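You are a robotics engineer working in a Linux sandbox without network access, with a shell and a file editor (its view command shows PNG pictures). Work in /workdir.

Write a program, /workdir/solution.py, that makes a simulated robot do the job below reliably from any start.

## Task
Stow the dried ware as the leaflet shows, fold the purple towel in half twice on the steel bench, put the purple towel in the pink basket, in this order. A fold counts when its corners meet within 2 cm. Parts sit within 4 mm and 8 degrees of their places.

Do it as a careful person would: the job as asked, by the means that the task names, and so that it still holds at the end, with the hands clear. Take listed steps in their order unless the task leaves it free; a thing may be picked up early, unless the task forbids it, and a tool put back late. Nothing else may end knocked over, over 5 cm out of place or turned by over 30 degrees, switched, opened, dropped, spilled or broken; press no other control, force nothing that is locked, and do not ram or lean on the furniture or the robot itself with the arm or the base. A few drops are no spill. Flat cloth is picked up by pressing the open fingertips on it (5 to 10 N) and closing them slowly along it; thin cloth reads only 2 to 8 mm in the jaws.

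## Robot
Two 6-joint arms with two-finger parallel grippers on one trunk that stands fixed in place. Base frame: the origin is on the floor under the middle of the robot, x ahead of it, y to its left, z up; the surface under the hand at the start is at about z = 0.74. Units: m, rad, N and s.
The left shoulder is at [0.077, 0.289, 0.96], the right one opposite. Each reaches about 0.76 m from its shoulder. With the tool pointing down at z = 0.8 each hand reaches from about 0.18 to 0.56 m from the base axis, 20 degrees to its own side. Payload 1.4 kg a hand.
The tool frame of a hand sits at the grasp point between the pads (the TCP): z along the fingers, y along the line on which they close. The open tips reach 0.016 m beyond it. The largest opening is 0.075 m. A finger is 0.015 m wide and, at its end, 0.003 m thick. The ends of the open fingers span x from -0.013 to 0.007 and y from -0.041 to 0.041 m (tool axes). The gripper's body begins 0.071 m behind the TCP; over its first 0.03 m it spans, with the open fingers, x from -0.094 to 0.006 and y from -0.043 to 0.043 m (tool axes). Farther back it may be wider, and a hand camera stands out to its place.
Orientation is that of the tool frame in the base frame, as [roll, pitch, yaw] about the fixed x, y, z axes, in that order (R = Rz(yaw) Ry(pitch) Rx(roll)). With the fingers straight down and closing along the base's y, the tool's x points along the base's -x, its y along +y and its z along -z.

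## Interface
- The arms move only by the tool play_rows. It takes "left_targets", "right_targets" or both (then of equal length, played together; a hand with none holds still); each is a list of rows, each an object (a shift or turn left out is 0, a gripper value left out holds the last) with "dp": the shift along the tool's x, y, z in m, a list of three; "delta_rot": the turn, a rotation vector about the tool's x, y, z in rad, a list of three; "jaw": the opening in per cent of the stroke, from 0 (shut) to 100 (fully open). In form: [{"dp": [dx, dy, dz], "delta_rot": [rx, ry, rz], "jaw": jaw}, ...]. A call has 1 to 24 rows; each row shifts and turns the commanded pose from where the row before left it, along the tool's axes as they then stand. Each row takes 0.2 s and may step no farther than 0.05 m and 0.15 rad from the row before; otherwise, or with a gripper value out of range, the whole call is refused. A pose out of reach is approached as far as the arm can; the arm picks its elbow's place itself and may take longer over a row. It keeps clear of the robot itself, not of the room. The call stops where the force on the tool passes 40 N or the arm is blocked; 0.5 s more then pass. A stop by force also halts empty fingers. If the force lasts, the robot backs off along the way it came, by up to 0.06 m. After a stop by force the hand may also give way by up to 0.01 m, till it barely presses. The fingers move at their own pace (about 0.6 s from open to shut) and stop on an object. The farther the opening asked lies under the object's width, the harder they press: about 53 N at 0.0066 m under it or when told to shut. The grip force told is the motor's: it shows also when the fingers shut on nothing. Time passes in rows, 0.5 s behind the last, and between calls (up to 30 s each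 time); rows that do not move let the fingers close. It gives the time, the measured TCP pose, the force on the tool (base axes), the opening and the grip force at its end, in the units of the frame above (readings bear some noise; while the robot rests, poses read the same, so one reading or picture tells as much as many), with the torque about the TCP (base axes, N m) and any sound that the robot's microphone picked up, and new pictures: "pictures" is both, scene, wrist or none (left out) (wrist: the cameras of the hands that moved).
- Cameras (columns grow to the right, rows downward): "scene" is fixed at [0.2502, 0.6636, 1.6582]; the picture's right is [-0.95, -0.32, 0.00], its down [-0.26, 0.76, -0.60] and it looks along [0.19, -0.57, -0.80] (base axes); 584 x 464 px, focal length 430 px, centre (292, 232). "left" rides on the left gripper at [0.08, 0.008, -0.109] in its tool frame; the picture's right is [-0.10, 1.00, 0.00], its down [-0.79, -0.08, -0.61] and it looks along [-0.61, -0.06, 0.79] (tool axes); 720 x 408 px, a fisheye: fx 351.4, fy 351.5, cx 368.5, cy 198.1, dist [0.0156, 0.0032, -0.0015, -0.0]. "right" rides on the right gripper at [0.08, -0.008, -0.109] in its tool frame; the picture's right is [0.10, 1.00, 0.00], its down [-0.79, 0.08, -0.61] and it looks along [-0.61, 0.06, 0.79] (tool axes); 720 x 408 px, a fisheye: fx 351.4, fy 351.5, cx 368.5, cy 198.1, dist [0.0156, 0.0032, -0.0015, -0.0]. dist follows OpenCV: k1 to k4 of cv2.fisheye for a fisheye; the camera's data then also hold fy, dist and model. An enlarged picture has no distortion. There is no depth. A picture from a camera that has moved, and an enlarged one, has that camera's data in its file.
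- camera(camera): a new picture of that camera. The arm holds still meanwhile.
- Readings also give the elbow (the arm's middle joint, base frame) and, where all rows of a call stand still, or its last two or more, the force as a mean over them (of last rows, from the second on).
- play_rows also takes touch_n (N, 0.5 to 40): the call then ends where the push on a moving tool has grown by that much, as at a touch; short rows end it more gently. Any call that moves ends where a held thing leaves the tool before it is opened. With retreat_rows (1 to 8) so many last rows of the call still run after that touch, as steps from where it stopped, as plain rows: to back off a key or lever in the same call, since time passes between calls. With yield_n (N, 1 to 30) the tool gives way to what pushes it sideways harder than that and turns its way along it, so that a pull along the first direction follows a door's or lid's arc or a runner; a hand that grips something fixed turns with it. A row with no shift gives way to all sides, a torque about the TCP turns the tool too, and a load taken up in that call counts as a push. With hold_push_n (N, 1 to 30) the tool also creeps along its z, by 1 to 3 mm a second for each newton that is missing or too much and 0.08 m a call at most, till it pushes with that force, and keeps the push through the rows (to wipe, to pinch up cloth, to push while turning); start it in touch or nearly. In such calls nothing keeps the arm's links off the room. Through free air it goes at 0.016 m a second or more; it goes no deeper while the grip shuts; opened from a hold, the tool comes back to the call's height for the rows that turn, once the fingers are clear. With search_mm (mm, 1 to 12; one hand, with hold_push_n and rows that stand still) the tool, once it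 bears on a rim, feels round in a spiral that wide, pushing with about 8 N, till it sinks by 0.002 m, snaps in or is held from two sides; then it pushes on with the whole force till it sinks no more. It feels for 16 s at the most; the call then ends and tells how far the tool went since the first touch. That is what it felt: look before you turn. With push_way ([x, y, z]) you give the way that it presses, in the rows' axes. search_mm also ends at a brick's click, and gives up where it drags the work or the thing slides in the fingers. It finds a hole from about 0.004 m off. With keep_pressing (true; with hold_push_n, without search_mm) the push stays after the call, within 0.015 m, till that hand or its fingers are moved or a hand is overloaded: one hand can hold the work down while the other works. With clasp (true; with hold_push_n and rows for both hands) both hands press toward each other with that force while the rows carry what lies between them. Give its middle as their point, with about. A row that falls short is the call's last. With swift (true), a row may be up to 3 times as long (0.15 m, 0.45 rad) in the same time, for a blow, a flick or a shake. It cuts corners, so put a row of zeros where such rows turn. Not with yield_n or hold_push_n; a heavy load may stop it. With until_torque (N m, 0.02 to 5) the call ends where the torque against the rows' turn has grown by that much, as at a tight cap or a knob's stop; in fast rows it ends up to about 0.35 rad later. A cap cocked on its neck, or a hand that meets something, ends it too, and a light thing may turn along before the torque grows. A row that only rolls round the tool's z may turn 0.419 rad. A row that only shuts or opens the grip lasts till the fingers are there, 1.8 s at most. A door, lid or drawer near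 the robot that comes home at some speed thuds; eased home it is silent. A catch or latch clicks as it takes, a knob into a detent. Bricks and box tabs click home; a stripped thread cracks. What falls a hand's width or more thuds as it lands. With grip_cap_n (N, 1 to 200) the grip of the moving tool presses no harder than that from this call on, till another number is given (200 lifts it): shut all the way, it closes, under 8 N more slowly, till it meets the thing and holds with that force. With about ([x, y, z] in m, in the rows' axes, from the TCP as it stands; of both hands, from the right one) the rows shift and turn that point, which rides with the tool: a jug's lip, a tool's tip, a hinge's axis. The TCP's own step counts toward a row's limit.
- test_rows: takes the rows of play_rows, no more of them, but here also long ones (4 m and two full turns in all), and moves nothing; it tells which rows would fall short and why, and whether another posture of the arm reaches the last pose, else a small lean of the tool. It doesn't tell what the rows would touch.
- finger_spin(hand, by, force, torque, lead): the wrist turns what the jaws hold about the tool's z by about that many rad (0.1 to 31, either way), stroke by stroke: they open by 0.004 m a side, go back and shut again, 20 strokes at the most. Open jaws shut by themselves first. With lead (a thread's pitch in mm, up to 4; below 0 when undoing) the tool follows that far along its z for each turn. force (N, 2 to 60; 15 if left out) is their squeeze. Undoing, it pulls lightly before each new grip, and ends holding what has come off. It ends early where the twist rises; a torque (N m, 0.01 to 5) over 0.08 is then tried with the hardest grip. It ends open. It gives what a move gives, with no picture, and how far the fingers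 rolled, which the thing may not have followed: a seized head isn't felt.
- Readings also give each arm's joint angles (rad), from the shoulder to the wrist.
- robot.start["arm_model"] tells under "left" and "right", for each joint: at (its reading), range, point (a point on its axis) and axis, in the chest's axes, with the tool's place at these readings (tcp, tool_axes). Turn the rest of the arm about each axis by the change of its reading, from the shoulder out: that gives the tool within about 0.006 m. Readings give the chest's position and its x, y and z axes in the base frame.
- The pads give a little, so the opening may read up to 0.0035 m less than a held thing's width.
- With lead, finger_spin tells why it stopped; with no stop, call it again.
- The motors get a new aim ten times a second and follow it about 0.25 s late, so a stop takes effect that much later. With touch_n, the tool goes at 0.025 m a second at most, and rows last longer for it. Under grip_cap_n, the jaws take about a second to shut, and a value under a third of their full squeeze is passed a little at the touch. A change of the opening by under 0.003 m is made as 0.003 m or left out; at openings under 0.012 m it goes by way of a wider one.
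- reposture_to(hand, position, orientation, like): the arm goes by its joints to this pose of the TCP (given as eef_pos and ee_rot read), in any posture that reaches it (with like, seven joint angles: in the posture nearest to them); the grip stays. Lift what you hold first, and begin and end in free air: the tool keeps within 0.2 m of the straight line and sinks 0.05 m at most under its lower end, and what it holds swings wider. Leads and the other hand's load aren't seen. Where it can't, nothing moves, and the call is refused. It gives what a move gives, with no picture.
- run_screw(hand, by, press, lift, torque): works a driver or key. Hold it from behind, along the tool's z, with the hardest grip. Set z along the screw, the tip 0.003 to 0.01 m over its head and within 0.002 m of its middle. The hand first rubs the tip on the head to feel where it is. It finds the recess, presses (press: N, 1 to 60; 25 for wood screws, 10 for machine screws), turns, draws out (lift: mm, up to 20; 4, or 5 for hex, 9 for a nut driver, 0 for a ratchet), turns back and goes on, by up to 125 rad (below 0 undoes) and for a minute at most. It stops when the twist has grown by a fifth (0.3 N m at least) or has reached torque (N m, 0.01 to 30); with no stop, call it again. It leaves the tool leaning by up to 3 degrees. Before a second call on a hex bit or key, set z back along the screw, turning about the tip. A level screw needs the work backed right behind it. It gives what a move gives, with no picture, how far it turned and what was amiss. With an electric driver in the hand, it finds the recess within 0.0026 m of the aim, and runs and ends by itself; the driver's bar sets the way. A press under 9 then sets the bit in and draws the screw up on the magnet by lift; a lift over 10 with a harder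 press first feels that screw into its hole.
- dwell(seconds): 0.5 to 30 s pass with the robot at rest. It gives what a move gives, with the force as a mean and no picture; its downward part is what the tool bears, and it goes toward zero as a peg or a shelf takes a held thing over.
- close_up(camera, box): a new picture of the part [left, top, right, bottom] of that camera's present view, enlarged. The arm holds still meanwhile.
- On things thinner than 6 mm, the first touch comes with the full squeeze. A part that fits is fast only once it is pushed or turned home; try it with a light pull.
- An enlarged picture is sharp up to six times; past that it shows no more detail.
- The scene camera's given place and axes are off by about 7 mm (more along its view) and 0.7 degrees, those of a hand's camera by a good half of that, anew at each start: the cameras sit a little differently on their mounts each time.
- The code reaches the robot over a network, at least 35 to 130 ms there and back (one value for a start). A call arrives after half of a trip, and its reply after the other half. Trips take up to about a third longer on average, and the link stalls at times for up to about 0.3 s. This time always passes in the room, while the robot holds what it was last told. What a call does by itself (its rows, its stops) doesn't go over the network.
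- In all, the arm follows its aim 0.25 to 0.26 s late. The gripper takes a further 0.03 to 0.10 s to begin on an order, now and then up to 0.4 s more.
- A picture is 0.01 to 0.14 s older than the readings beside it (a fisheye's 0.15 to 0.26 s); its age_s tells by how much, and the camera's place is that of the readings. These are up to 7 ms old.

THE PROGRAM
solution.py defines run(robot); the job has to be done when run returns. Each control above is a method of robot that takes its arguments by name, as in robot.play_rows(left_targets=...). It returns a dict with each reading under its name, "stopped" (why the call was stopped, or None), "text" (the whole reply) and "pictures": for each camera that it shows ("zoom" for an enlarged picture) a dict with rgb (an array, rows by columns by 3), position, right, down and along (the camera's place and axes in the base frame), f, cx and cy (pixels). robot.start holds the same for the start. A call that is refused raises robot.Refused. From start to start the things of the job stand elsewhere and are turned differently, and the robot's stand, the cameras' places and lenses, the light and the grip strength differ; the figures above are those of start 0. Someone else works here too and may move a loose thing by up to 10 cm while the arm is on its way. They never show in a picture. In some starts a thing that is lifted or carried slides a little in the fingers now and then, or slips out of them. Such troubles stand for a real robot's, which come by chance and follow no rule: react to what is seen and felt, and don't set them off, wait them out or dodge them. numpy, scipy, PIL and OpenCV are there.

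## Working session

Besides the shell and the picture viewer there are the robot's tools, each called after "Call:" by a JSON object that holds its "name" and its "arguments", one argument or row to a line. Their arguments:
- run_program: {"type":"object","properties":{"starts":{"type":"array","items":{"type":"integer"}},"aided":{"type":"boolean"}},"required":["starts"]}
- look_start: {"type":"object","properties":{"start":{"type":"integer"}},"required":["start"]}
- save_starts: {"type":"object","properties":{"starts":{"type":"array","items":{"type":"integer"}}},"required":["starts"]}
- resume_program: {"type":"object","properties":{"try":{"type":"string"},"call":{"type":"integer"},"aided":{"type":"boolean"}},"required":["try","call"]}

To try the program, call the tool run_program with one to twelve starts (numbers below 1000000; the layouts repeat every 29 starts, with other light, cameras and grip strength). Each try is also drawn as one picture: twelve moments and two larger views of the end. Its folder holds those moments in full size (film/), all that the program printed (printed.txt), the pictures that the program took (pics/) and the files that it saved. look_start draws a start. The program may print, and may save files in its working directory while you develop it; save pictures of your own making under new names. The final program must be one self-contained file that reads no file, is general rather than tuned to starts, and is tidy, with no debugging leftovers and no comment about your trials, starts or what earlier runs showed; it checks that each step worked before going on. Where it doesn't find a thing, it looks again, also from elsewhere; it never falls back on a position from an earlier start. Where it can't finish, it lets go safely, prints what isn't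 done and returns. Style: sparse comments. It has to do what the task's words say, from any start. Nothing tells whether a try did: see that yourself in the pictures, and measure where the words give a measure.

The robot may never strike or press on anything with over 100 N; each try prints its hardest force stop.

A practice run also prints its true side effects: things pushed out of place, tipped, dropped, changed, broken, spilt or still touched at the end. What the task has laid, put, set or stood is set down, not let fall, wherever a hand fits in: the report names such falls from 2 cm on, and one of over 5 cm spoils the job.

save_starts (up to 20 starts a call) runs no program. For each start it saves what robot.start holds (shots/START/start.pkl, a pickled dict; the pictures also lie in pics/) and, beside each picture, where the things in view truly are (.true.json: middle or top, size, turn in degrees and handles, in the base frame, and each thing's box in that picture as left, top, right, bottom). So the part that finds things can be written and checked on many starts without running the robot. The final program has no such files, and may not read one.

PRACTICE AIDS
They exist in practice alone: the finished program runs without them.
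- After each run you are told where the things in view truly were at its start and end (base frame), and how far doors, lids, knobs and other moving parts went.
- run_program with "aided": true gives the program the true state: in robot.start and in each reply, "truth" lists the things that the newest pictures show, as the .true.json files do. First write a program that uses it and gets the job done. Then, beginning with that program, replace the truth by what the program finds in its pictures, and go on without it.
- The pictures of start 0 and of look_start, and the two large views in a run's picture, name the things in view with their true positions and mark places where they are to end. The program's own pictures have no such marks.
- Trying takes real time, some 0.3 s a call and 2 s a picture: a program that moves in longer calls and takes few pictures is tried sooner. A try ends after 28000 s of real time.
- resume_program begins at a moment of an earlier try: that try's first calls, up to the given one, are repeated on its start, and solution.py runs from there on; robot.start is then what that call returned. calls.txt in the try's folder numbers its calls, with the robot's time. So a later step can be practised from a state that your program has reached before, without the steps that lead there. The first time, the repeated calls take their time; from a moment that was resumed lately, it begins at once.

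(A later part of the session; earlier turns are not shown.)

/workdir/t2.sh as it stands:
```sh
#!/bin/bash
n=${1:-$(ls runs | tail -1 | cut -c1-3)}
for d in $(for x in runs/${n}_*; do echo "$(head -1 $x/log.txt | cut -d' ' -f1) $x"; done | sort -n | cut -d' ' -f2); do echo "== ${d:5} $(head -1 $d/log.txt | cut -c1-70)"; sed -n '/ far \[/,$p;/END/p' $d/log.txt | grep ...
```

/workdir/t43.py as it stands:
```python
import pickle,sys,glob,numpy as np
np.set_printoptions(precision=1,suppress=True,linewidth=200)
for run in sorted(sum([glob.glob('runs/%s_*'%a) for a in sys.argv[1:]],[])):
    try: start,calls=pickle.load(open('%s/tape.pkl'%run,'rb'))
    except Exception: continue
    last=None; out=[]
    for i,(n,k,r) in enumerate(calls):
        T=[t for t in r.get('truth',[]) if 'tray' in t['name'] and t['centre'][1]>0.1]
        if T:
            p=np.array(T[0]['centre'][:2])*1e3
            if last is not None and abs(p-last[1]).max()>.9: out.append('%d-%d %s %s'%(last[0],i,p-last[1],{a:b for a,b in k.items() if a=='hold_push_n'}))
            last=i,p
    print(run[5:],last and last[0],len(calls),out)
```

Call:
{"name": "run_program", "arguments": {
  "starts": [116,117,118,119,120,121,122,124,125,127],
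  "aided": true
}}

```text
start 116: the program ran to its end; ended at 290 s after 136 calls; force stops 0; side effects: none; picture: runs/078_start116/film.png
truly, at the start (base frame, m): ware stand middle [0.595, -0.13, 0.881], turned -90.0 degrees; large nesting basin middle [0.422, -0.582, 0.773], turned -90.0 degrees; small nesting basin middle [0.265, -0.445, 0.77], turned -90.0 degrees; blue-rimmed rice bowl middle [0.35, 0.26, 0.771], turned -90.0 degrees; blue-rimmed rice bowl middle [0.239, 0.361, 0.771], turned -90.0 degrees; blue-rimmed rice bowl middle [0.239, 0.159, 0.771], turned -90.0 degrees; blue-rimmed rice bowl middle [0.461, 0.361, 0.771], turned -90.0 degrees; blue-rimmed rice bowl middle [0.461, 0.159, 0.771], turned -90.0 degrees; blue-rimmed rice bowl middle [0.24, -0.618, 0.771], turned -90.0 degrees; short ladle middle [0.579, -0.52, 0.753], turned -90.0 degrees; short ladle middle [0.635, -0.56, 0.753], turned 90.0 degrees; short ladle middle [0.691, -0.519, 0.753], turned -90.0 degrees; purple towel middle [0.312, -0.137, 0.755], its own corners [[0.365, -0.177, 0.741], [0.337, -0.082, 0.741], [0.228, -0.046, 0.742], [0.27, -0.294, 0.745]], 45% lying open; steel bench top [0.57, -0.33, 0.74], turned -90.0 degrees; ware basket top [0.621, 0.234, 0.744], turned -90.0 degrees; blue draining tray middle [0.35, -0.52, 0.745], turned -90.0 degrees
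truly, at the end (base frame, m): ware stand middle [0.595, -0.13, 0.881], turned -90.0 degrees; large nesting basin middle [0.422, -0.582, 0.773], turned -90.0 degrees; small nesting basin middle [0.265, -0.445, 0.77], turned -90.0 degrees; blue-rimmed rice bowl middle [0.594, -0.003, 0.784], turned -179.0 degrees; blue-rimmed rice bowl middle [0.594, -0.003, 0.812], turned 136.0 degrees; blue-rimmed rice bowl middle [0.594, -0.003, 0.803], turned 46.0 degrees; blue-rimmed rice bowl middle [0.594, -0.003, 0.793], turned -134.0 degrees; blue-rimmed rice bowl middle [0.594, -0.003, 0.775], turned -44.0 degrees; blue-rimmed rice bowl middle [0.24, -0.618, 0.771], turned -90.0 degrees; short ladle middle [0.579, -0.52, 0.753], turned -90.0 degrees; short ladle middle [0.635, -0.56, 0.753], turned 90.0 degrees; short ladle middle [0.691, -0.519, 0.753], turned -90.0 degrees; purple towel middle [0.395, -0.092, 0.748], its own corners [[0.491, -0.078, 0.746], [0.28, 0.038, 0.742], [0.277, -0.081, 0.755], [0.497, -0.15, 0.751]], 58% lying open; steel bench top [0.57, -0.33, 0.74], turned -90.0 degrees; ware basket top [0.621, 0.234, 0.744], turned -90.0 degrees; blue draining tray middle [0.35, 0.26, 0.745], turned -90.0 degrees

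start 117: the program ran to its end; ended at 371 s after 200 calls; force stops 0; side effects: none; picture: runs/078_start117/film.png
truly, at the start (base frame, m): ware stand middle [0.645, -0.08, 0.881], turned -90.0 degrees; large nesting basin middle [0.472, -0.532, 0.773], turned -90.0 degrees; small nesting basin middle [0.315, -0.395, 0.77], turned -90.0 degrees; blue-rimmed rice bowl middle [0.4, 0.31, 0.771], turned -90.0 degrees; blue-rimmed rice bowl middle [0.289, 0.411, 0.771], turned -90.0 degrees; blue-rimmed rice bowl middle [0.289, 0.209, 0.771], turned -90.0 degrees; blue-rimmed rice bowl middle [0.511, 0.411, 0.771], turned -90.0 degrees; blue-rimmed rice bowl middle [0.511, 0.209, 0.771], turned -90.0 degrees; blue-rimmed rice bowl middle [0.29, -0.568, 0.771], turned -90.0 degrees; short ladle middle [0.629, -0.469, 0.753], turned -90.0 degrees; short ladle middle [0.685, -0.51, 0.753], turned 90.0 degrees; short ladle middle [0.741, -0.469, 0.753], turned -90.0 degrees; purple towel middle [0.362, -0.087, 0.755], its own corners [[0.415, -0.127, 0.741], [0.387, -0.031, 0.741], [0.278, 0.004, 0.742], [0.32, -0.244, 0.745]], 45% lying open; steel bench top [0.62, -0.28, 0.74], turned -90.0 degrees; ware basket top [0.685, 0.273, 0.744], turned -93.0 degrees; blue draining tray middle [0.4, -0.47, 0.745], turned -90.0 degrees
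truly, at the end (base frame, m): ware stand middle [0.645, -0.08, 0.881], turned -90.0 degrees; large nesting basin middle [0.472, -0.532, 0.773], turned -90.0 degrees; small nesting basin middle [0.315, -0.395, 0.77], turned -90.0 degrees; blue-rimmed rice bowl middle [0.641, 0.044, 0.784], turned 156.0 degrees; blue-rimmed rice bowl middle [0.641, 0.044, 0.812], turned 156.0 degrees; blue-rimmed rice bowl middle [0.641, 0.044, 0.803], turned 44.0 degrees; blue-rimmed rice bowl middle [0.641, 0.044, 0.793], turned -136.0 degrees; blue-rimmed rice bowl middle [0.641, 0.044, 0.775], turned -46.0 degrees; blue-rimmed rice bowl middle [0.29, -0.568, 0.771], turned -90.0 degrees; short ladle middle [0.629, -0.469, 0.753], turned -90.0 degrees; short ladle middle [0.685, -0.51, 0.753], turned 90.0 degrees; short ladle middle [0.741, -0.469, 0.753], turned -90.0 degrees; purple towel middle [0.695, 0.282, 0.754], its own corners [[0.634, 0.342, 0.763], [0.643, 0.352, 0.763], [0.658, 0.363, 0.765], [0.622, 0.338, 0.753]], 28% lying open; steel bench top [0.62, -0.28, 0.74], turned -90.0 degrees; ware basket top [0.685, 0.273, 0.744], turned -93.0 degrees; pink basket middle [0.685, 0.273, 0.757], turned -93.0 degrees

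start 118: the program ran to its end; ended at 336 s after 186 calls; force stops 0; side effects: none; picture: runs/078_start118/film.png
truly, at the start (base frame, m): ware stand middle [0.595, -0.081, 0.881], turned -90.0 degrees; large nesting basin middle [0.422, -0.532, 0.773], turned -90.0 degrees; small nesting basin middle [0.265, -0.395, 0.77], turned -90.0 degrees; blue-rimmed rice bowl middle [0.35, 0.31, 0.771], turned -90.0 degrees; blue-rimmed rice bowl middle [0.239, 0.411, 0.771], turned -90.0 degrees; blue-rimmed rice bowl middle [0.239, 0.209, 0.771], turned -90.0 degrees; blue-rimmed rice bowl middle [0.461, 0.411, 0.771], turned -90.0 degrees; blue-rimmed rice bowl middle [0.461, 0.209, 0.771], turned -90.0 degrees; blue-rimmed rice bowl middle [0.24, -0.568, 0.771], turned -90.0 degrees; short ladle middle [0.593, -0.461, 0.753], turned -91.0 degrees; short ladle middle [0.648, -0.502, 0.753], turned 89.0 degrees; short ladle middle [0.705, -0.463, 0.753], turned -91.0 degrees; purple towel middle [0.312, -0.088, 0.755], its own corners [[0.365, -0.128, 0.741], [0.337, -0.032, 0.741], [0.228, 0.004, 0.742], [0.27, -0.244, 0.745]], 45% lying open; steel bench top [0.57, -0.28, 0.74], turned -90.0 degrees; ware basket top [0.621, 0.284, 0.744], turned -90.0 degrees; blue draining tray middle [0.35, -0.47, 0.745], turned -90.0 degrees
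truly, at the end (base frame, m): ware stand middle [0.595, -0.08, 0.881], turned -90.0 degrees; large nesting basin middle [0.422, -0.532, 0.773], turned -90.0 degrees; small nesting basin middle [0.265, -0.395, 0.77], turned -90.0 degrees; blue-rimmed rice bowl middle [0.589, 0.042, 0.784], turned 179.0 degrees; blue-rimmed rice bowl middle [0.589, 0.041, 0.812], turned 157.0 degrees; blue-rimmed rice bowl middle [0.589, 0.042, 0.803], turned 22.0 degrees; blue-rimmed rice bowl middle [0.589, 0.042, 0.793], turned -136.0 degrees; blue-rimmed rice bowl middle [0.589, 0.042, 0.775], turned -45.0 degrees; blue-rimmed rice bowl middle [0.24, -0.568, 0.771], turned -90.0 degrees; short ladle middle [0.593, -0.461, 0.753], turned -91.0 degrees; short ladle middle [0.648, -0.502, 0.753], turned 89.0 degrees; short ladle middle [0.705, -0.463, 0.753], turned -91.0 degrees; purple towel middle [0.355, 0.118, 0.753], its own corners [[0.416, 0.181, 0.747], [0.422, 0.183, 0.748], [0.434, 0.173, 0.768], [0.418, 0.177, 0.745]], 27% lying open; steel bench top [0.57, -0.28, 0.74], turned -90.0 degrees; ware basket top [0.621, 0.284, 0.744], turned -90.0 degrees; blue draining tray middle [0.35, 0.307, 0.745], turned -90.0 degrees

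start 119: the program ran to its end; ended at 353 s after 193 calls; force stops 0; side effects: none; picture: runs/078_start119/film.png
truly, at the start (base frame, m): ware stand middle [0.645, -0.08, 0.881], turned -90.0 degrees; large nesting basin middle [0.472, -0.532, 0.773], turned -90.0 degrees; small nesting basin middle [0.315, -0.395, 0.77], turned -90.0 degrees; blue-rimmed rice bowl middle [0.4, 0.31, 0.771], turned -90.0 degrees; blue-rimmed rice bowl middle [0.289, 0.411, 0.771], turned -90.0 degrees; blue-rimmed rice bowl middle [0.289, 0.209, 0.771], turned -90.0 degrees; blue-rimmed rice bowl middle [0.511, 0.411, 0.771], turned -90.0 degrees; blue-rimmed rice bowl middle [0.511, 0.209, 0.771], turned -90.0 degrees; blue-rimmed rice bowl middle [0.29, -0.568, 0.771], turned -90.0 degrees; short ladle middle [0.634, -0.463, 0.753], turned -91.0 degrees; short ladle middle [0.689, -0.505, 0.753], turned 89.0 degrees; short ladle middle [0.746, -0.465, 0.753], turned -91.0 degrees; purple towel middle [0.362, -0.087, 0.755], its own corners [[0.415, -0.127, 0.741], [0.387, -0.031, 0.741], [0.278, 0.004, 0.742], [0.32, -0.244, 0.745]], 45% lying open; steel bench top [0.62, -0.28, 0.74], turned -90.0 degrees; ware basket top [0.671, 0.284, 0.744], turned -90.0 degrees; blue draining tray middle [0.4, -0.47, 0.745], turned -90.0 degrees
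truly, at the end (base frame, m): ware stand middle [0.645, -0.08, 0.881], turned -90.0 degrees; large nesting basin middle [0.472, -0.532, 0.773], turned -90.0 degrees; small nesting basin middle [0.315, -0.395, 0.77], turned -90.0 degrees; blue-rimmed rice bowl middle [0.641, 0.041, 0.784], turned -113.0 degrees; blue-rimmed rice bowl middle [0.641, 0.041, 0.812], turned 158.0 degrees; blue-rimmed rice bowl middle [0.641, 0.041, 0.803], turned 46.0 degrees; blue-rimmed rice bowl middle [0.641, 0.041, 0.793], turned -135.0 degrees; blue-rimmed rice bowl middle [0.641, 0.041, 0.775], turned -23.0 degrees; blue-rimmed rice bowl middle [0.29, -0.568, 0.771], turned -90.0 degrees; short ladle middle [0.634, -0.463, 0.753], turned -91.0 degrees; short ladle middle [0.689, -0.505, 0.753], turned 89.0 degrees; short ladle middle [0.746, -0.465, 0.753], turned -91.0 degrees; purple towel middle [0.372, 0.11, 0.752], its own corners [[0.439, 0.17, 0.758], [0.444, 0.169, 0.762], [0.457, 0.154, 0.764], [0.437, 0.171, 0.753]], 28% lying open; steel bench top [0.62, -0.28, 0.74], turned -90.0 degrees; ware basket top [0.671, 0.284, 0.744], turned -90.0 degrees; blue draining tray middle [0.4, 0.311, 0.745], turned -90.0 degrees

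start 120: the program ran to its end; ended at 543 s after 276 calls; force stops 0; side effects: none; picture: runs/078_start120/film.png
truly, at the start (base frame, m): ware stand middle [0.595, -0.181, 0.881], turned -90.0 degrees; large nesting basin middle [0.422, -0.632, 0.773], turned -90.0 degrees; small nesting basin middle [0.265, -0.495, 0.77], turned -90.0 degrees; blue-rimmed rice bowl middle [0.35, 0.21, 0.771], turned -90.0 degrees; blue-rimmed rice bowl middle [0.239, 0.311, 0.771], turned -90.0 degrees; blue-rimmed rice bowl middle [0.239, 0.109, 0.771], turned -90.0 degrees; blue-rimmed rice bowl middle [0.461, 0.311, 0.771], turned -90.0 degrees; blue-rimmed rice bowl middle [0.461, 0.109, 0.771], turned -90.0 degrees; blue-rimmed rice bowl middle [0.24, -0.668, 0.771], turned -90.0 degrees; short ladle middle [0.579, -0.57, 0.753], turned -90.0 degrees; short ladle middle [0.635, -0.61, 0.753], turned 90.0 degrees; short ladle middle [0.691, -0.57, 0.753], turned -90.0 degrees; purple towel middle [0.312, -0.188, 0.755], its own corners [[0.365, -0.228, 0.741], [0.337, -0.132, 0.741], [0.228, -0.096, 0.742], [0.27, -0.344, 0.745]], 45% lying open; steel bench top [0.57, -0.38, 0.74], turned -90.0 degrees; ware basket top [0.642, 0.174, 0.744], turned -92.0 degrees; blue draining tray middle [0.35, 0.21, 0.745], turned -90.0 degrees
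truly, at the end (base frame, m): ware stand middle [0.595, -0.181, 0.881], turned -90.0 degrees; large nesting basin middle [0.422, -0.632, 0.773], turned -90.0 degrees; small nesting basin middle [0.265, -0.495, 0.77], turned -90.0 degrees; blue-rimmed rice bowl middle [0.588, -0.055, 0.784], turned 157.0 degrees; blue-rimmed rice bowl middle [0.588, -0.055, 0.812], turned 134.0 degrees; blue-rimmed rice bowl middle [0.588, -0.055, 0.803], turned 45.0 degrees; blue-rimmed rice bowl middle [0.588, -0.055, 0.793], turned -158.0 degrees; blue-rimmed rice bowl middle [0.588, -0.055, 0.775], turned -23.0 degrees; blue-rimmed rice bowl middle [0.24, -0.668, 0.771], turned -90.0 degrees; short ladle middle [0.579, -0.57, 0.753], turned -90.0 degrees; short ladle middle [0.635, -0.61, 0.753], turned 90.0 degrees; short ladle middle [0.691, -0.57, 0.753], turned -90.0 degrees; purple towel middle [0.365, 0.006, 0.752], its own corners [[0.43, 0.066, 0.754], [0.442, 0.062, 0.759], [0.445, 0.056, 0.767], [0.434, 0.058, 0.748]], 27% lying open; steel bench top [0.57, -0.38, 0.74], turned -90.0 degrees; ware basket top [0.642, 0.174, 0.744], turned -92.0 degrees; blue draining tray middle [0.351, 0.202, 0.745], turned -90.0 degrees

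start 121: the program ran to its end; ended at 402 s after 204 calls; force stops 0; side effects: none; picture: runs/078_start121/film.png
truly, at the start (base frame, m): ware stand middle [0.595, -0.18, 0.881], turned -90.0 degrees; large nesting basin middle [0.422, -0.632, 0.773], turned -90.0 degrees; small nesting basin middle [0.265, -0.495, 0.77], turned -90.0 degrees; blue-rimmed rice bowl middle [0.35, 0.21, 0.771], turned -90.0 degrees; blue-rimmed rice bowl middle [0.239, 0.311, 0.771], turned -90.0 degrees; blue-rimmed rice bowl middle [0.239, 0.109, 0.771], turned -90.0 degrees; blue-rimmed rice bowl middle [0.461, 0.311, 0.771], turned -90.0 degrees; blue-rimmed rice bowl middle [0.461, 0.109, 0.771], turned -90.0 degrees; blue-rimmed rice bowl middle [0.24, -0.668, 0.771], turned -90.0 degrees; short ladle middle [0.579, -0.57, 0.753], turned -90.0 degrees; short ladle middle [0.635, -0.61, 0.753], turned 90.0 degrees; short ladle middle [0.691, -0.569, 0.753], turned -90.0 degrees; purple towel middle [0.312, -0.187, 0.755], its own corners [[0.365, -0.227, 0.741], [0.337, -0.132, 0.741], [0.228, -0.096, 0.742], [0.27, -0.344, 0.745]], 45% lying open; steel bench top [0.57, -0.38, 0.74], turned -90.0 degrees; ware basket top [0.624, 0.165, 0.744], turned -90.0 degrees; blue draining tray middle [0.35, -0.57, 0.745], turned -90.0 degrees
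truly, at the end (base frame, m): ware stand middle [0.595, -0.18, 0.881], turned -90.0 degrees; large nesting basin middle [0.422, -0.632, 0.773], turned -90.0 degrees; small nesting basin middle [0.265, -0.495, 0.77], turned -90.0 degrees; blue-rimmed rice bowl middle [0.589, -0.056, 0.784], turned 158.0 degrees; blue-rimmed rice bowl middle [0.589, -0.057, 0.812], turned 135.0 degrees; blue-rimmed rice bowl middle [0.589, -0.056, 0.803], turned 45.0 degrees; blue-rimmed rice bowl middle [0.589, -0.056, 0.793], turned -157.0 degrees; blue-rimmed rice bowl middle [0.589, -0.056, 0.775], turned -22.0 degrees; blue-rimmed rice bowl middle [0.24, -0.668, 0.771], turned -90.0 degrees; short ladle middle [0.579, -0.57, 0.753], turned -90.0 degrees; short ladle middle [0.635, -0.61, 0.753], turned 90.0 degrees; short ladle middle [0.691, -0.569, 0.753], turned -90.0 degrees; purple towel middle [0.636, 0.181, 0.755], its own corners [[0.567, 0.226, 0.748], [0.567, 0.227, 0.752], [0.577, 0.237, 0.754], [0.567, 0.227, 0.745]], 25% lying open; steel bench top [0.57, -0.38, 0.74], turned -90.0 degrees; ware basket top [0.624, 0.165, 0.744], turned -90.0 degrees; pink basket middle [0.624, 0.165, 0.757], turned -90.0 degrees

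start 122: the program ran to its end; ended at 285 s after 138 calls; force stops 0; side effects: none; picture: runs/078_start122/film.png
truly, at the start (base frame, m): ware stand middle [0.645, -0.031, 0.881], turned -90.0 degrees; large nesting basin middle [0.472, -0.482, 0.773], turned -90.0 degrees; small nesting basin middle [0.315, -0.345, 0.77], turned -90.0 degrees; blue-rimmed rice bowl middle [0.4, 0.36, 0.771], turned -90.0 degrees; blue-rimmed rice bowl middle [0.289, 0.461, 0.771], turned -90.0 degrees; blue-rimmed rice bowl middle [0.289, 0.259, 0.771], turned -90.0 degrees; blue-rimmed rice bowl middle [0.511, 0.461, 0.771], turned -90.0 degrees; blue-rimmed rice bowl middle [0.511, 0.259, 0.771], turned -90.0 degrees; blue-rimmed rice bowl middle [0.29, -0.518, 0.771], turned -90.0 degrees; short ladle middle [0.648, -0.424, 0.753], turned -87.0 degrees; short ladle middle [0.706, -0.461, 0.753], turned 93.0 degrees; short ladle middle [0.76, -0.417, 0.753], turned -87.0 degrees; purple towel middle [0.362, -0.038, 0.755], its own corners [[0.415, -0.078, 0.741], [0.387, 0.018, 0.741], [0.278, 0.054, 0.742], [0.32, -0.194, 0.745]], 45% lying open; steel bench top [0.62, -0.23, 0.74], turned -90.0 degrees; ware basket top [0.689, 0.322, 0.744], turned -91.0 degrees; blue draining tray middle [0.4, 0.36, 0.745], turned -90.0 degrees
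truly, at the end (base frame, m): ware stand middle [0.645, -0.03, 0.881], turned -90.0 degrees; large nesting basin middle [0.472, -0.482, 0.773], turned -90.0 degrees; small nesting basin middle [0.315, -0.345, 0.77], turned -90.0 degrees; blue-rimmed rice bowl middle [0.638, 0.093, 0.784], turned -93.0 degrees; blue-rimmed rice bowl middle [0.638, 0.092, 0.813], turned 153.0 degrees; blue-rimmed rice bowl middle [0.638, 0.092, 0.803], turned 42.0 degrees; blue-rimmed rice bowl middle [0.638, 0.093, 0.793], turned -116.0 degrees; blue-rimmed rice bowl middle [0.638, 0.093, 0.775], turned -48.0 degrees; blue-rimmed rice bowl middle [0.29, -0.518, 0.771], turned -90.0 degrees; short ladle middle [0.648, -0.424, 0.753], turned -87.0 degrees; short ladle middle [0.706, -0.461, 0.753], turned 93.0 degrees; short ladle middle [0.76, -0.417, 0.753], turned -87.0 degrees; purple towel middle [0.388, 0.148, 0.751], its own corners [[0.447, 0.212, 0.761], [0.467, 0.202, 0.754], [0.476, 0.193, 0.754], [0.443, 0.212, 0.758]], 28% lying open; steel bench top [0.62, -0.23, 0.74], turned -90.0 degrees; ware basket top [0.689, 0.322, 0.744], turned -91.0 degrees; blue draining tray middle [0.4, 0.358, 0.745], turned -90.0 degrees

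start 124: the program ran to its end; ended at 268 s after 122 calls; force stops 0; side effects: none; picture: runs/078_start124/film.png
truly, at the start (base frame, m): ware stand middle [0.595, -0.08, 0.881], turned -90.0 degrees; large nesting basin middle [0.422, -0.532, 0.773], turned -90.0 degrees; small nesting basin middle [0.265, -0.395, 0.77], turned -90.0 degrees; blue-rimmed rice bowl middle [0.35, 0.31, 0.771], turned -90.0 degrees; blue-rimmed rice bowl middle [0.239, 0.411, 0.771], turned -90.0 degrees; blue-rimmed rice bowl middle [0.239, 0.209, 0.771], turned -90.0 degrees; blue-rimmed rice bowl middle [0.461, 0.411, 0.771], turned -90.0 degrees; blue-rimmed rice bowl middle [0.461, 0.209, 0.771], turned -90.0 degrees; blue-rimmed rice bowl middle [0.24, -0.568, 0.771], turned -90.0 degrees; short ladle middle [0.579, -0.47, 0.753], turned -90.0 degrees; short ladle middle [0.635, -0.51, 0.753], turned 90.0 degrees; short ladle middle [0.691, -0.469, 0.753], turned -90.0 degrees; purple towel middle [0.312, -0.087, 0.755], its own corners [[0.365, -0.127, 0.741], [0.337, -0.032, 0.741], [0.228, 0.004, 0.742], [0.27, -0.244, 0.745]], 45% lying open; steel bench top [0.57, -0.28, 0.74], turned -90.0 degrees; ware basket top [0.621, 0.284, 0.744], turned -90.0 degrees; blue draining tray middle [0.35, -0.47, 0.745], turned -90.0 degrees
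truly, at the end (base frame, m): ware stand middle [0.595, -0.08, 0.881], turned -90.0 degrees; large nesting basin middle [0.422, -0.532, 0.773], turned -90.0 degrees; small nesting basin middle [0.265, -0.395, 0.77], turned -90.0 degrees; blue-rimmed rice bowl middle [0.591, 0.047, 0.784], turned 180.0 degrees; blue-rimmed rice bowl middle [0.591, 0.047, 0.803], turned 134.0 degrees; blue-rimmed rice bowl middle [0.287, 0.25, 0.771], turned -86.0 degrees; blue-rimmed rice bowl middle [0.591, 0.047, 0.794], turned -113.0 degrees; blue-rimmed rice bowl middle [0.591, 0.047, 0.775], turned -45.0 degrees; blue-rimmed rice bowl middle [0.24, -0.568, 0.771], turned -90.0 degrees; short ladle middle [0.579, -0.47, 0.753], turned -90.0 degrees; short ladle middle [0.635, -0.51, 0.753], turned 90.0 degrees; short ladle middle [0.691, -0.469, 0.753], turned -90.0 degrees; purple towel middle [0.302, 0.044, 0.746], its own corners [[0.409, -0.097, 0.742], [0.39, 0.144, 0.743], [0.285, 0.182, 0.767], [0.292, -0.094, 0.752]], 69% lying open; steel bench top [0.57, -0.28, 0.74], turned -90.0 degrees; ware basket top [0.621, 0.284, 0.744], turned -90.0 degrees; blue draining tray middle [0.35, 0.31, 0.745], turned -90.0 degrees

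start 125: the program ran to its end; ended at 382 s after 174 calls; force stops 0; side effects: none; picture: runs/078_start125/film.png
truly, at the start (base frame, m): ware stand middle [0.645, -0.131, 0.881], turned -90.0 degrees; large nesting basin middle [0.472, -0.582, 0.773], turned -90.0 degrees; small nesting basin middle [0.315, -0.445, 0.77], turned -90.0 degrees; blue-rimmed rice bowl middle [0.4, 0.26, 0.771], turned -90.0 degrees; blue-rimmed rice bowl middle [0.289, 0.361, 0.771], turned -90.0 degrees; blue-rimmed rice bowl middle [0.289, 0.159, 0.771], turned -90.0 degrees; blue-rimmed rice bowl middle [0.511, 0.361, 0.771], turned -90.0 degrees; blue-rimmed rice bowl middle [0.511, 0.159, 0.771], turned -90.0 degrees; blue-rimmed rice bowl middle [0.29, -0.618, 0.771], turned -90.0 degrees; short ladle middle [0.629, -0.52, 0.753], turned -90.0 degrees; short ladle middle [0.685, -0.56, 0.753], turned 90.0 degrees; short ladle middle [0.741, -0.52, 0.753], turned -90.0 degrees; purple towel middle [0.362, -0.138, 0.755], its own corners [[0.415, -0.178, 0.741], [0.387, -0.082, 0.741], [0.278, -0.046, 0.742], [0.32, -0.294, 0.745]], 45% lying open; steel bench top [0.62, -0.33, 0.74], turned -90.0 degrees; ware basket top [0.671, 0.234, 0.744], turned -90.0 degrees; blue draining tray middle [0.4, -0.52, 0.745], turned -90.0 degrees
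truly, at the end (base frame, m): ware stand middle [0.645, -0.13, 0.881], turned -90.0 degrees; large nesting basin middle [0.472, -0.582, 0.773], turned -90.0 degrees; small nesting basin middle [0.315, -0.445, 0.77], turned -90.0 degrees; blue-rimmed rice bowl middle [0.638, -0.006, 0.784], turned -112.0 degrees; blue-rimmed rice bowl middle [0.638, -0.006, 0.812], turned 159.0 degrees; blue-rimmed rice bowl middle [0.638, -0.006, 0.803], turned 46.0 degrees; blue-rimmed rice bowl middle [0.638, -0.006, 0.793], turned -112.0 degrees; blue-rimmed rice bowl middle [0.638, -0.006, 0.775], turned -21.0 degrees; blue-rimmed rice bowl middle [0.29, -0.618, 0.771], turned -90.0 degrees; short ladle middle [0.629, -0.52, 0.753], turned -90.0 degrees; short ladle middle [0.685, -0.56, 0.753], turned 90.0 degrees; short ladle middle [0.741, -0.52, 0.753], turned -90.0 degrees; purple towel middle [0.264, 0.009, 0.754], its own corners [[0.339, -0.112, 0.742], [0.277, 0.128, 0.745], [0.323, 0.13, 0.761], [0.281, -0.128, 0.742]], 37% lying open; steel bench top [0.62, -0.33, 0.74], turned -90.0 degrees; ware basket top [0.671, 0.234, 0.744], turned -90.0 degrees; blue draining tray middle [0.4, 0.26, 0.745], turned -90.0 degrees

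start 127: the program ran to its end; ended at 340 s after 180 calls; force stops 0; side effects: none; picture: runs/078_start127/film.png
truly, at the start (base frame, m): ware stand middle [0.645, -0.131, 0.881], turned -90.0 degrees; large nesting basin middle [0.472, -0.582, 0.773], turned -90.0 degrees; small nesting basin middle [0.315, -0.445, 0.77], turned -90.0 degrees; blue-rimmed rice bowl middle [0.4, 0.26, 0.771], turned -90.0 degrees; blue-rimmed rice bowl middle [0.289, 0.361, 0.771], turned -90.0 degrees; blue-rimmed rice bowl middle [0.289, 0.159, 0.771], turned -90.0 degrees; blue-rimmed rice bowl middle [0.511, 0.361, 0.771], turned -90.0 degrees; blue-rimmed rice bowl middle [0.511, 0.159, 0.771], turned -90.0 degrees; blue-rimmed rice bowl middle [0.29, -0.618, 0.771], turned -90.0 degrees; short ladle middle [0.629, -0.52, 0.753], turned -90.0 degrees; short ladle middle [0.685, -0.56, 0.753], turned 90.0 degrees; short ladle middle [0.741, -0.52, 0.753], turned -90.0 degrees; purple towel middle [0.362, -0.138, 0.755], its own corners [[0.415, -0.178, 0.741], [0.387, -0.082, 0.741], [0.278, -0.046, 0.742], [0.32, -0.294, 0.745]], 45% lying open; steel bench top [0.62, -0.33, 0.74], turned -90.0 degrees; ware basket top [0.674, 0.225, 0.744], turned -89.0 degrees; blue draining tray middle [0.4, 0.26, 0.745], turned -90.0 degrees
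truly, at the end (base frame, m): ware stand middle [0.645, -0.13, 0.881], turned -90.0 degrees; large nesting basin middle [0.472, -0.582, 0.773], turned -90.0 degrees; small nesting basin middle [0.315, -0.445, 0.77], turned -90.0 degrees; blue-rimmed rice bowl middle [0.638, -0.004, 0.784], turned -112.0 degrees; blue-rimmed rice bowl middle [0.638, -0.004, 0.812], turned 159.0 degrees; blue-rimmed rice bowl middle [0.638, -0.004, 0.803], turned 46.0 degrees; blue-rimmed rice bowl middle [0.638, -0.004, 0.793], turned -112.0 degrees; blue-rimmed rice bowl middle [0.638, -0.004, 0.775], turned -22.0 degrees; blue-rimmed rice bowl middle [0.29, -0.618, 0.771], turned -90.0 degrees; short ladle middle [0.629, -0.52, 0.753], turned -90.0 degrees; short ladle middle [0.685, -0.56, 0.753], turned 90.0 degrees; short ladle middle [0.741, -0.52, 0.753], turned -90.0 degrees; purple towel middle [0.291, 0.028, 0.749], its own corners [[0.264, 0.107, 0.759], [0.276, 0.122, 0.762], [0.296, 0.126, 0.763], [0.264, 0.108, 0.756]], 29% lying open; steel bench top [0.62, -0.33, 0.74], turned -90.0 degrees; ware basket top [0.674, 0.225, 0.744], turned -89.0 degrees; blue draining tray middle [0.4, 0.26, 0.745], turned -90.0 degrees
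```

```bash
cd /workdir; ./t2.sh 078 'GAPS|REL (gap|far|seen|edge|laid)|CYC (bef|aft)|AGAIN|END|slide'; python3 t43.py 078 | cut -c1-120
```

```text
== 078_start121 0 {}
far A(401 -258 2) B(403 -10 7)
far A(402 -256 2) B(408 17 9)
seen [ 403. -259.    3.  410.   14.    7.] len 273
AD(4 -3 7) BC(6 -5 21)
edge 22.5
slide [ 0.3449 -0.0618  0.743 ] [ 0.3483 -0.0784  0.743 ] 1.3958358765534484 0.0 left -135 0
AD(4 -3 7) BC(8 -7 10)
edge 10.1
gap 3.2 [ 2.  -0.3 20.5]
laid A(75 18 14) B(52 -185 110) C(66 -204 106) D(75 17 8)
AB(-1 1 4) AC(8 -8 13) AD(0 -1 -6) BC(9 -9 9) BD(1 -2 -10) CD(-8 7 -19)
edge 20.6
slide [0.3681 0.0085 0.743 ] [ 0.3681 -0.0051  0.743 ] -0.0 0.0 left -135 0
AB(-1 0 3) AC(9 -9 3) AD(0 1 -6) BC(10 -9 0) BD(1 1 -9) CD(-9 10 -9)
edge 3.7
slide [ 0.3708 -0.0074  0.743 ] [0.3708 0.0099 0.743 ] -0.0 0.0 left -135 0
AB(0 0 5) AC(9 -10 10) AD(0 0 -5) BC(9 -10 5) BD(0 0 -10) CD(-9 10 -15)
edge 15.2
before B(0 0 5) C(9 -10 10) D(0 0 -5) top 38 MAX 20
gap 5.1 [ 2.  -1.8 21.8]
after  B(1 0 4) C(11 -10 6) D(1 0 -3) top 30 MAX 17
== 078_start116 1 {}
far A(418 -248 3) B(372 -14 2)
far A(417 -258 3) B(381 -11 1)
far A(419 -259 3) B(386 -9 1)
far A(416 -259 3) B(384 -9 1)
far A(417 -261 3) B(390 -8 3)
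far A(413 -261 3) B(395 -9 7)
AGAIN the towel does not lie flat

slide [ 0.3016 -0.0158  0.743 ] [ 0.402  -0.0684  0.743 ] 90.0 0.0 left -45 0

END the towel could not be folded , 1.0]]
END the towel could not be folded , 1.0]]
== 078_start120 2 {}
far A(406 -253 2) B(398 -7 6)
far A(405 -256 2) B(399 -7 7)
far A(404 -257 2) B(396 -7 6)
far A(407 -256 2) B(405 19 11)
seen [ 409. -256.    3.  403.   15.   11.] len 271
AD(2 -1 9) BC(-2 -5 22)
edge 18.3
slide [ 0.3442 -0.0622  0.743 ] [ 0.3403 -0.0746  0.743 ] -1.6228945254363225 0.0 left -135 0
AD(2 -1 9) BC(2 -6 9)
edge 9.0
gap 3.3 [ 1.9 -0.3 19.3]
laid A(73 16 16) B(55 -178 104) C(63 -207 107) D(79 8 11)
AB(8 -1 4) AC(12 -7 12) AD(6 -9 -4) BC(4 -6 8) BD(-2 -8 -8) CD(-6 -2 -16)
edge 12.1
before B(8 -1 4) C(12 -7 12) D(6 -9 -4) top 38 MAX 18
gap 3.9 [ 1.5 -1.8 22.3]
AGAIN not all layers are in the fingers
AB(10 -2 5) AC(14 -7 12) AD(6 -8 -4) BC(4 -5 7) BD(-4 -6 -9) CD(-8 -1 -16)
edge 12.4
before B(10 -2 5) C(14 -7 12) D(6 -8 -4) top 37 MAX 20
gap 3.6 [ 1.1 -2.3 21.7]
AGAIN not all layers are in the fingers
AB(10 -2 5) AC(14 -8 12) AD(5 -7 -5) BC(4 -6 7) BD(-5 -5 -10) CD(-9 1 -17)
edge 12.2
before B(10 -2 5) C(14 -8 12) D(5 -7 -5) top 37 MAX 20
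gap 4.2 [ 1.4 -1.3 21.8]
AGAIN not all layers are in the fingers
AB(12 -3 4) AC(15 -9 10) AD(6 -8 -5) BC(3 -6 6) BD(-6 -5 -9) CD(-9 1 -15)
edge 8.7
slide [0.3613 0.0025 0.743 ] [0.3613 0.0148 0.743 ] -0.0 0.0 left -135 0
AB(12 -4 6) AC(14 -9 15) AD(5 -10 -5) BC(2 -5 9) BD(-7 -6 -11) CD(-9 -1 -20)
edge 17.3
before B(12 -4 6) C(14 -9 15) D(5 -10 -5) top 30 MAX 22
gap 4.2 [ 2.3 -2.1 23.5]
AGAIN not all layers are in the fingers
END the towel could not be folded , 1.0]]
END the towel could not be folded , 1.0]]
== 078_start118 3 {}
far A(409 -262 3) B(417 8 15)
far A(412 -258 2) B(416 14 10)
seen [ 412. -259.    3.  417.   13.   11.] len 272
AD(4 -4 5) BC(10 -8 17)
edge 17.6
gap 3.4 [ 1.6 -0.1 20.4]
laid A(73 27 9) B(58 -163 106) C(78 -195 103) D(75 23 5)
AB(6 2 1) AC(18 -8 21) AD(2 -4 -2) BC(12 -10 20) BD(-4 -6 -3) CD(-16 4 -23)
AGAIN the towel's end is not seen
AB(6 2 1) AC(18 -8 21) AD(2 -4 -2) BC(12 -10 20) BD(-4 -6 -3) CD(-16 4 -23)
AGAIN the towel's end is not seen
AB(6 2 1) AC(18 -8 21) AD(2 -4 -2) BC(12 -10 20) BD(-4 -6 -3) CD(-16 4 -23)
AGAIN the towel's end is not seen
AB(6 2 1) AC(18 -8 21) AD(2 -4 -2) BC(12 -10 20) BD(-4 -6 -3) CD(-16 4 -23)
AGAIN the towel's end is not seen
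AB(6 2 1) AC(18 -8 21) AD(2 -4 -2) BC(12 -10 20) BD(-4 -6 -3) CD(-16 4 -23)
AGAIN the towel's end is not seen
AB(6 2 1) AC(18 -8 21) AD(2 -4 -2) BC(12 -10 20) BD(-4 -6 -3) CD(-16 4 -23)
AGAIN the towel's end is not seen
AB(6 2 1) AC(18 -8 21) AD(2 -4 -2) BC(12 -10 20) BD(-4 -6 -3) CD(-16 4 -23)
AGAIN the towel's end is not seen
END the towel could not be folded , 1.0]]
END the towel could not be folded , 1.0]]
== 078_start119 4 {}
far A(417 -256 2) B(419 16 9)
seen [ 419. -256.    3.  425.   12.    7.] len 268
AD(4 -4 7) BC(9 -8 21)
edge 21.0
slide [0.3598 0.0348 0.743 ] [0.3621 0.0199 0.743 ] 0.9229583741125111 0.0 left -135 0
AD(4 -5 7) BC(14 -8 11)
edge 11.0
gap 2.6 [ 0.9  1.6 18.7]
laid A(66 11 21) B(53 -189 105) C(70 -204 99) D(64 13 16)
AB(3 -1 4) AC(18 -12 0) AD(-3 1 -4) BC(15 -11 -4) BD(-6 2 -8) CD(-21 13 -4)
edge 8.0
slide [0.376  0.0966 0.743 ] [0.376  0.1095 0.743 ] -0.0 0.0 left -135 0
AB(5 -1 4) AC(18 -16 6) AD(-2 1 -5) BC(13 -15 2) BD(-7 2 -9) CD(-20 17 -11)
AGAIN the towel's end is not seen
AB(5 -1 4) AC(18 -16 6) AD(-2 1 -5) BC(13 -15 2) BD(-7 2 -9) CD(-20 17 -11)
AGAIN the towel's end is not seen
AB(5 -1 4) AC(18 -16 6) AD(-2 1 -5) BC(13 -15 2) BD(-7 2 -9) CD(-20 17 -11)
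AGAIN the towel's end is not seen
AB(5 -1 4) AC(18 -16 6) AD(-2 1 -5) BC(13 -15 2) BD(-7 2 -9) CD(-20 17 -11)
AGAIN the towel's end is not seen
AB(5 -1 4) AC(18 -16 6) AD(-2 1 -5) BC(13 -15 2) BD(-7 2 -9) CD(-20 17 -11)
AGAIN the towel's end is not seen
AB(5 -1 4) AC(18 -16 6) AD(-2 1 -5) BC(13 -15 2) BD(-7 2 -9) CD(-20 17 -11)
AGAIN the towel's end is not seen
END the towel could not be folded , 1.0]]
END the towel could not be folded , 1.0]]
== 078_start125 5 {}
far A(420 -258 2) B(412 -10 8)
far A(422 -258 2) B(403 -10 4)
seen [ 425. -259.    3.  423.  -14.    6.] len 246
far A(418 -260 2) B(411 -10 8)
far A(420 -257 2) B(407 -10 6)
far A(422 -256 2) B(400 -10 3)
far A(422 -257 2) B(395 -11 1)
seen [ 426. -259.    3.  426.  -13.   -2.] len 245
AGAIN the towel does not lie flat

AGAIN too much cloth is in the fingers

AGAIN the towel does not lie flat
AD(-58 -16 0) BC(46 2 16)
END the towel could not be folded , 1.0]]
END the towel could not be folded , 1.0]]
== 078_start122 6 {}
far A(424 -256 2) B(405 -10 4)
far A(419 -258 2) B(418 15 9)
seen [ 420. -256.    3.  418.   14.   12.] len 270
AD(-4 -1 9) BC(1 -7 22)
edge 19.3
slide [0.3587 0.084  0.743 ] [0.3562 0.0705 0.743 ] -1.0295822619481498 0.0 left -135 0
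AD(-4 -1 9) BC(6 -8 9)
edge 9.7
gap 3.0 [ 0.8  0.3 19.1]
laid A(76 10 21) B(57 -179 106) C(70 -209 104) D(72 10 18)
AB(20 -10 -7) AC(29 -19 -7) AD(-4 0 -3) BC(9 -9 0) BD(-24 10 4) CD(-33 19 4)
END the towel could not be folded , 1.0]]
END the towel could not be folded , 1.0]]
== 078_start124 7 {}
far A(404 -253 2) B(373 -12 1)
far A(404 -251 2) B(370 -12 1)
far A(404 -258 2) B(391 -8 5)
far A(402 -257 2) B(398 -8 10)
far A(402 -255 2) B(394 -8 8)
far A(406 -254 2) B(386 -9 3)
AGAIN the towel does not lie flat

END the towel could not be folded , 1.0]]
END the towel could not be folded , 1.0]]
== 078_start117 8 {}
far A(415 -256 2) B(421 15 11)
seen [ 419. -257.    3.  420.   11.   12.] len 268
AD(1 -4 8) BC(4 -8 19)
edge 19.3
slide [0.3588 0.0359 0.743 ] [0.362  0.0228 0.743 ] 1.3312988282136757 0.0 left -135 0
AD(1 -5 8) BC(7 -8 9)
edge 10.2
gap 3.2 [ 0.  -0.7 19.2]
laid A(78 17 16) B(59 -177 108) C(74 -210 101) D(74 18 10)
AB(9 -5 2) AC(20 -19 9) AD(-5 3 -6) BC(11 -14 7) BD(-14 8 -8) CD(-25 22 -15)
AGAIN the towel's end is not seen
AB(9 -5 2) AC(20 -19 9) AD(-5 3 -6) BC(11 -14 7) BD(-14 8 -8) CD(-25 22 -15)
AGAIN the towel's end is not seen
AB(9 -5 2) AC(20 -19 9) AD(-5 3 -6) BC(11 -14 7) BD(-14 8 -8) CD(-25 22 -15)
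AGAIN the towel's end is not seen
AB(9 -5 2) AC(20 -19 9) AD(-5 3 -6) BC(11 -14 7) BD(-14 8 -8) CD(-25 22 -15)
AGAIN the towel's end is not seen
AB(9 -5 2) AC(20 -19 9) AD(-5 3 -6) BC(11 -14 7) BD(-14 8 -8) CD(-25 22 -15)
AGAIN the towel's end is not seen
AB(9 -5 2) AC(20 -19 9) AD(-5 3 -6) BC(11 -14 7) BD(-14 8 -8) CD(-25 22 -15)
edge 15.8
before B(9 -5 2) C(20 -19 9) D(-5 3 -6) top 35 MAX 37
gap 5.1 [ 1.8 -1.9 23.3]
after  B(10 -8 0) C(22 -23 2) D(-5 12 -10) top 30 MAX 45
== 078_start127 9 {}
far A(417 -257 2) B(418 14 12)
seen [ 420. -259.    3.  417.    9.   13.] len 269
AD(-3 -7 7) BC(11 -9 14)
edge 13.0
gap 3.2 [ 1.3  1.4 18.6]
laid A(76 19 18) B(65 -165 98) C(87 -209 94) D(74 20 16)
AB(17 -1 -2) AC(32 -15 -8) AD(-1 2 -2) BC(15 -14 -6) BD(-18 3 0) CD(-33 17 6)
slide [0.3648 0.0552 0.743 ] [0.2911 0.0214 0.743 ] 58.424831088103375 0.0 left -135 0
AB(12 15 3) AC(32 19 4) AD(0 1 -3) BC(20 4 1) BD(-12 -14 -6) CD(-32 -18 -7)
AGAIN the towel's end is not seen
AB(12 15 3) AC(32 19 4) AD(0 1 -3) BC(20 4 1) BD(-12 -14 -6) CD(-32 -18 -7)
AGAIN the towel's end is not seen
AB(12 15 3) AC(32 19 4) AD(0 1 -3) BC(20 4 1) BD(-12 -14 -6) CD(-32 -18 -7)
AGAIN the towel's end is not seen
AB(12 15 3) AC(32 19 4) AD(0 1 -3) BC(20 4 1) BD(-12 -14 -6) CD(-32 -18 -7)
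AGAIN the towel's end is not seen
AB(12 15 3) AC(32 19 4) AD(0 1 -3) BC(20 4 1) BD(-12 -14 -6) CD(-32 -18 -7)
AGAIN the towel's end is not seen
AB(12 15 3) AC(32 19 4) AD(0 1 -3) BC(20 4 1) BD(-12 -14 -6) CD(-32 -18 -7)
AGAIN the towel's end is not seen
AB(12 15 3) AC(32 19 4) AD(0 1 -3) BC(20 4 1) BD(-12 -14 -6) CD(-32 -18 -7)
AGAIN the towel's end is not seen
END the towel could not be folded , 1.0]]
END the towel could not be folded , 1.0]]
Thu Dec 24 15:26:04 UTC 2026
078_start116 135 136 []
078_start117 193 200 ['115-116 [ 0. -3.] {}', '187-188 [ 1. -6.] {}']
078_start118 185 186 ['116-117 [ 0. -3.] {}']
078_start119 192 193 ["141-142 [0. 1.] {'hold_push_n': 5}"]
078_start120 275 276 ['158-159 [ 0. -5.] {}', '184-185 [ 0. -1.] {}', '206-207 [ 1. -1.] {}', '228-229 [ 0. -1.] {}']
078_start121 197 204 ['134-135 [ 0. -4.] {}', '192-193 [ 1. -2.] {}']
078_start122 137 138 ['120-121 [ 0. -2.] {}']
078_start124 121 122 []
078_start125 173 174 []
078_start127 179 180 []
```

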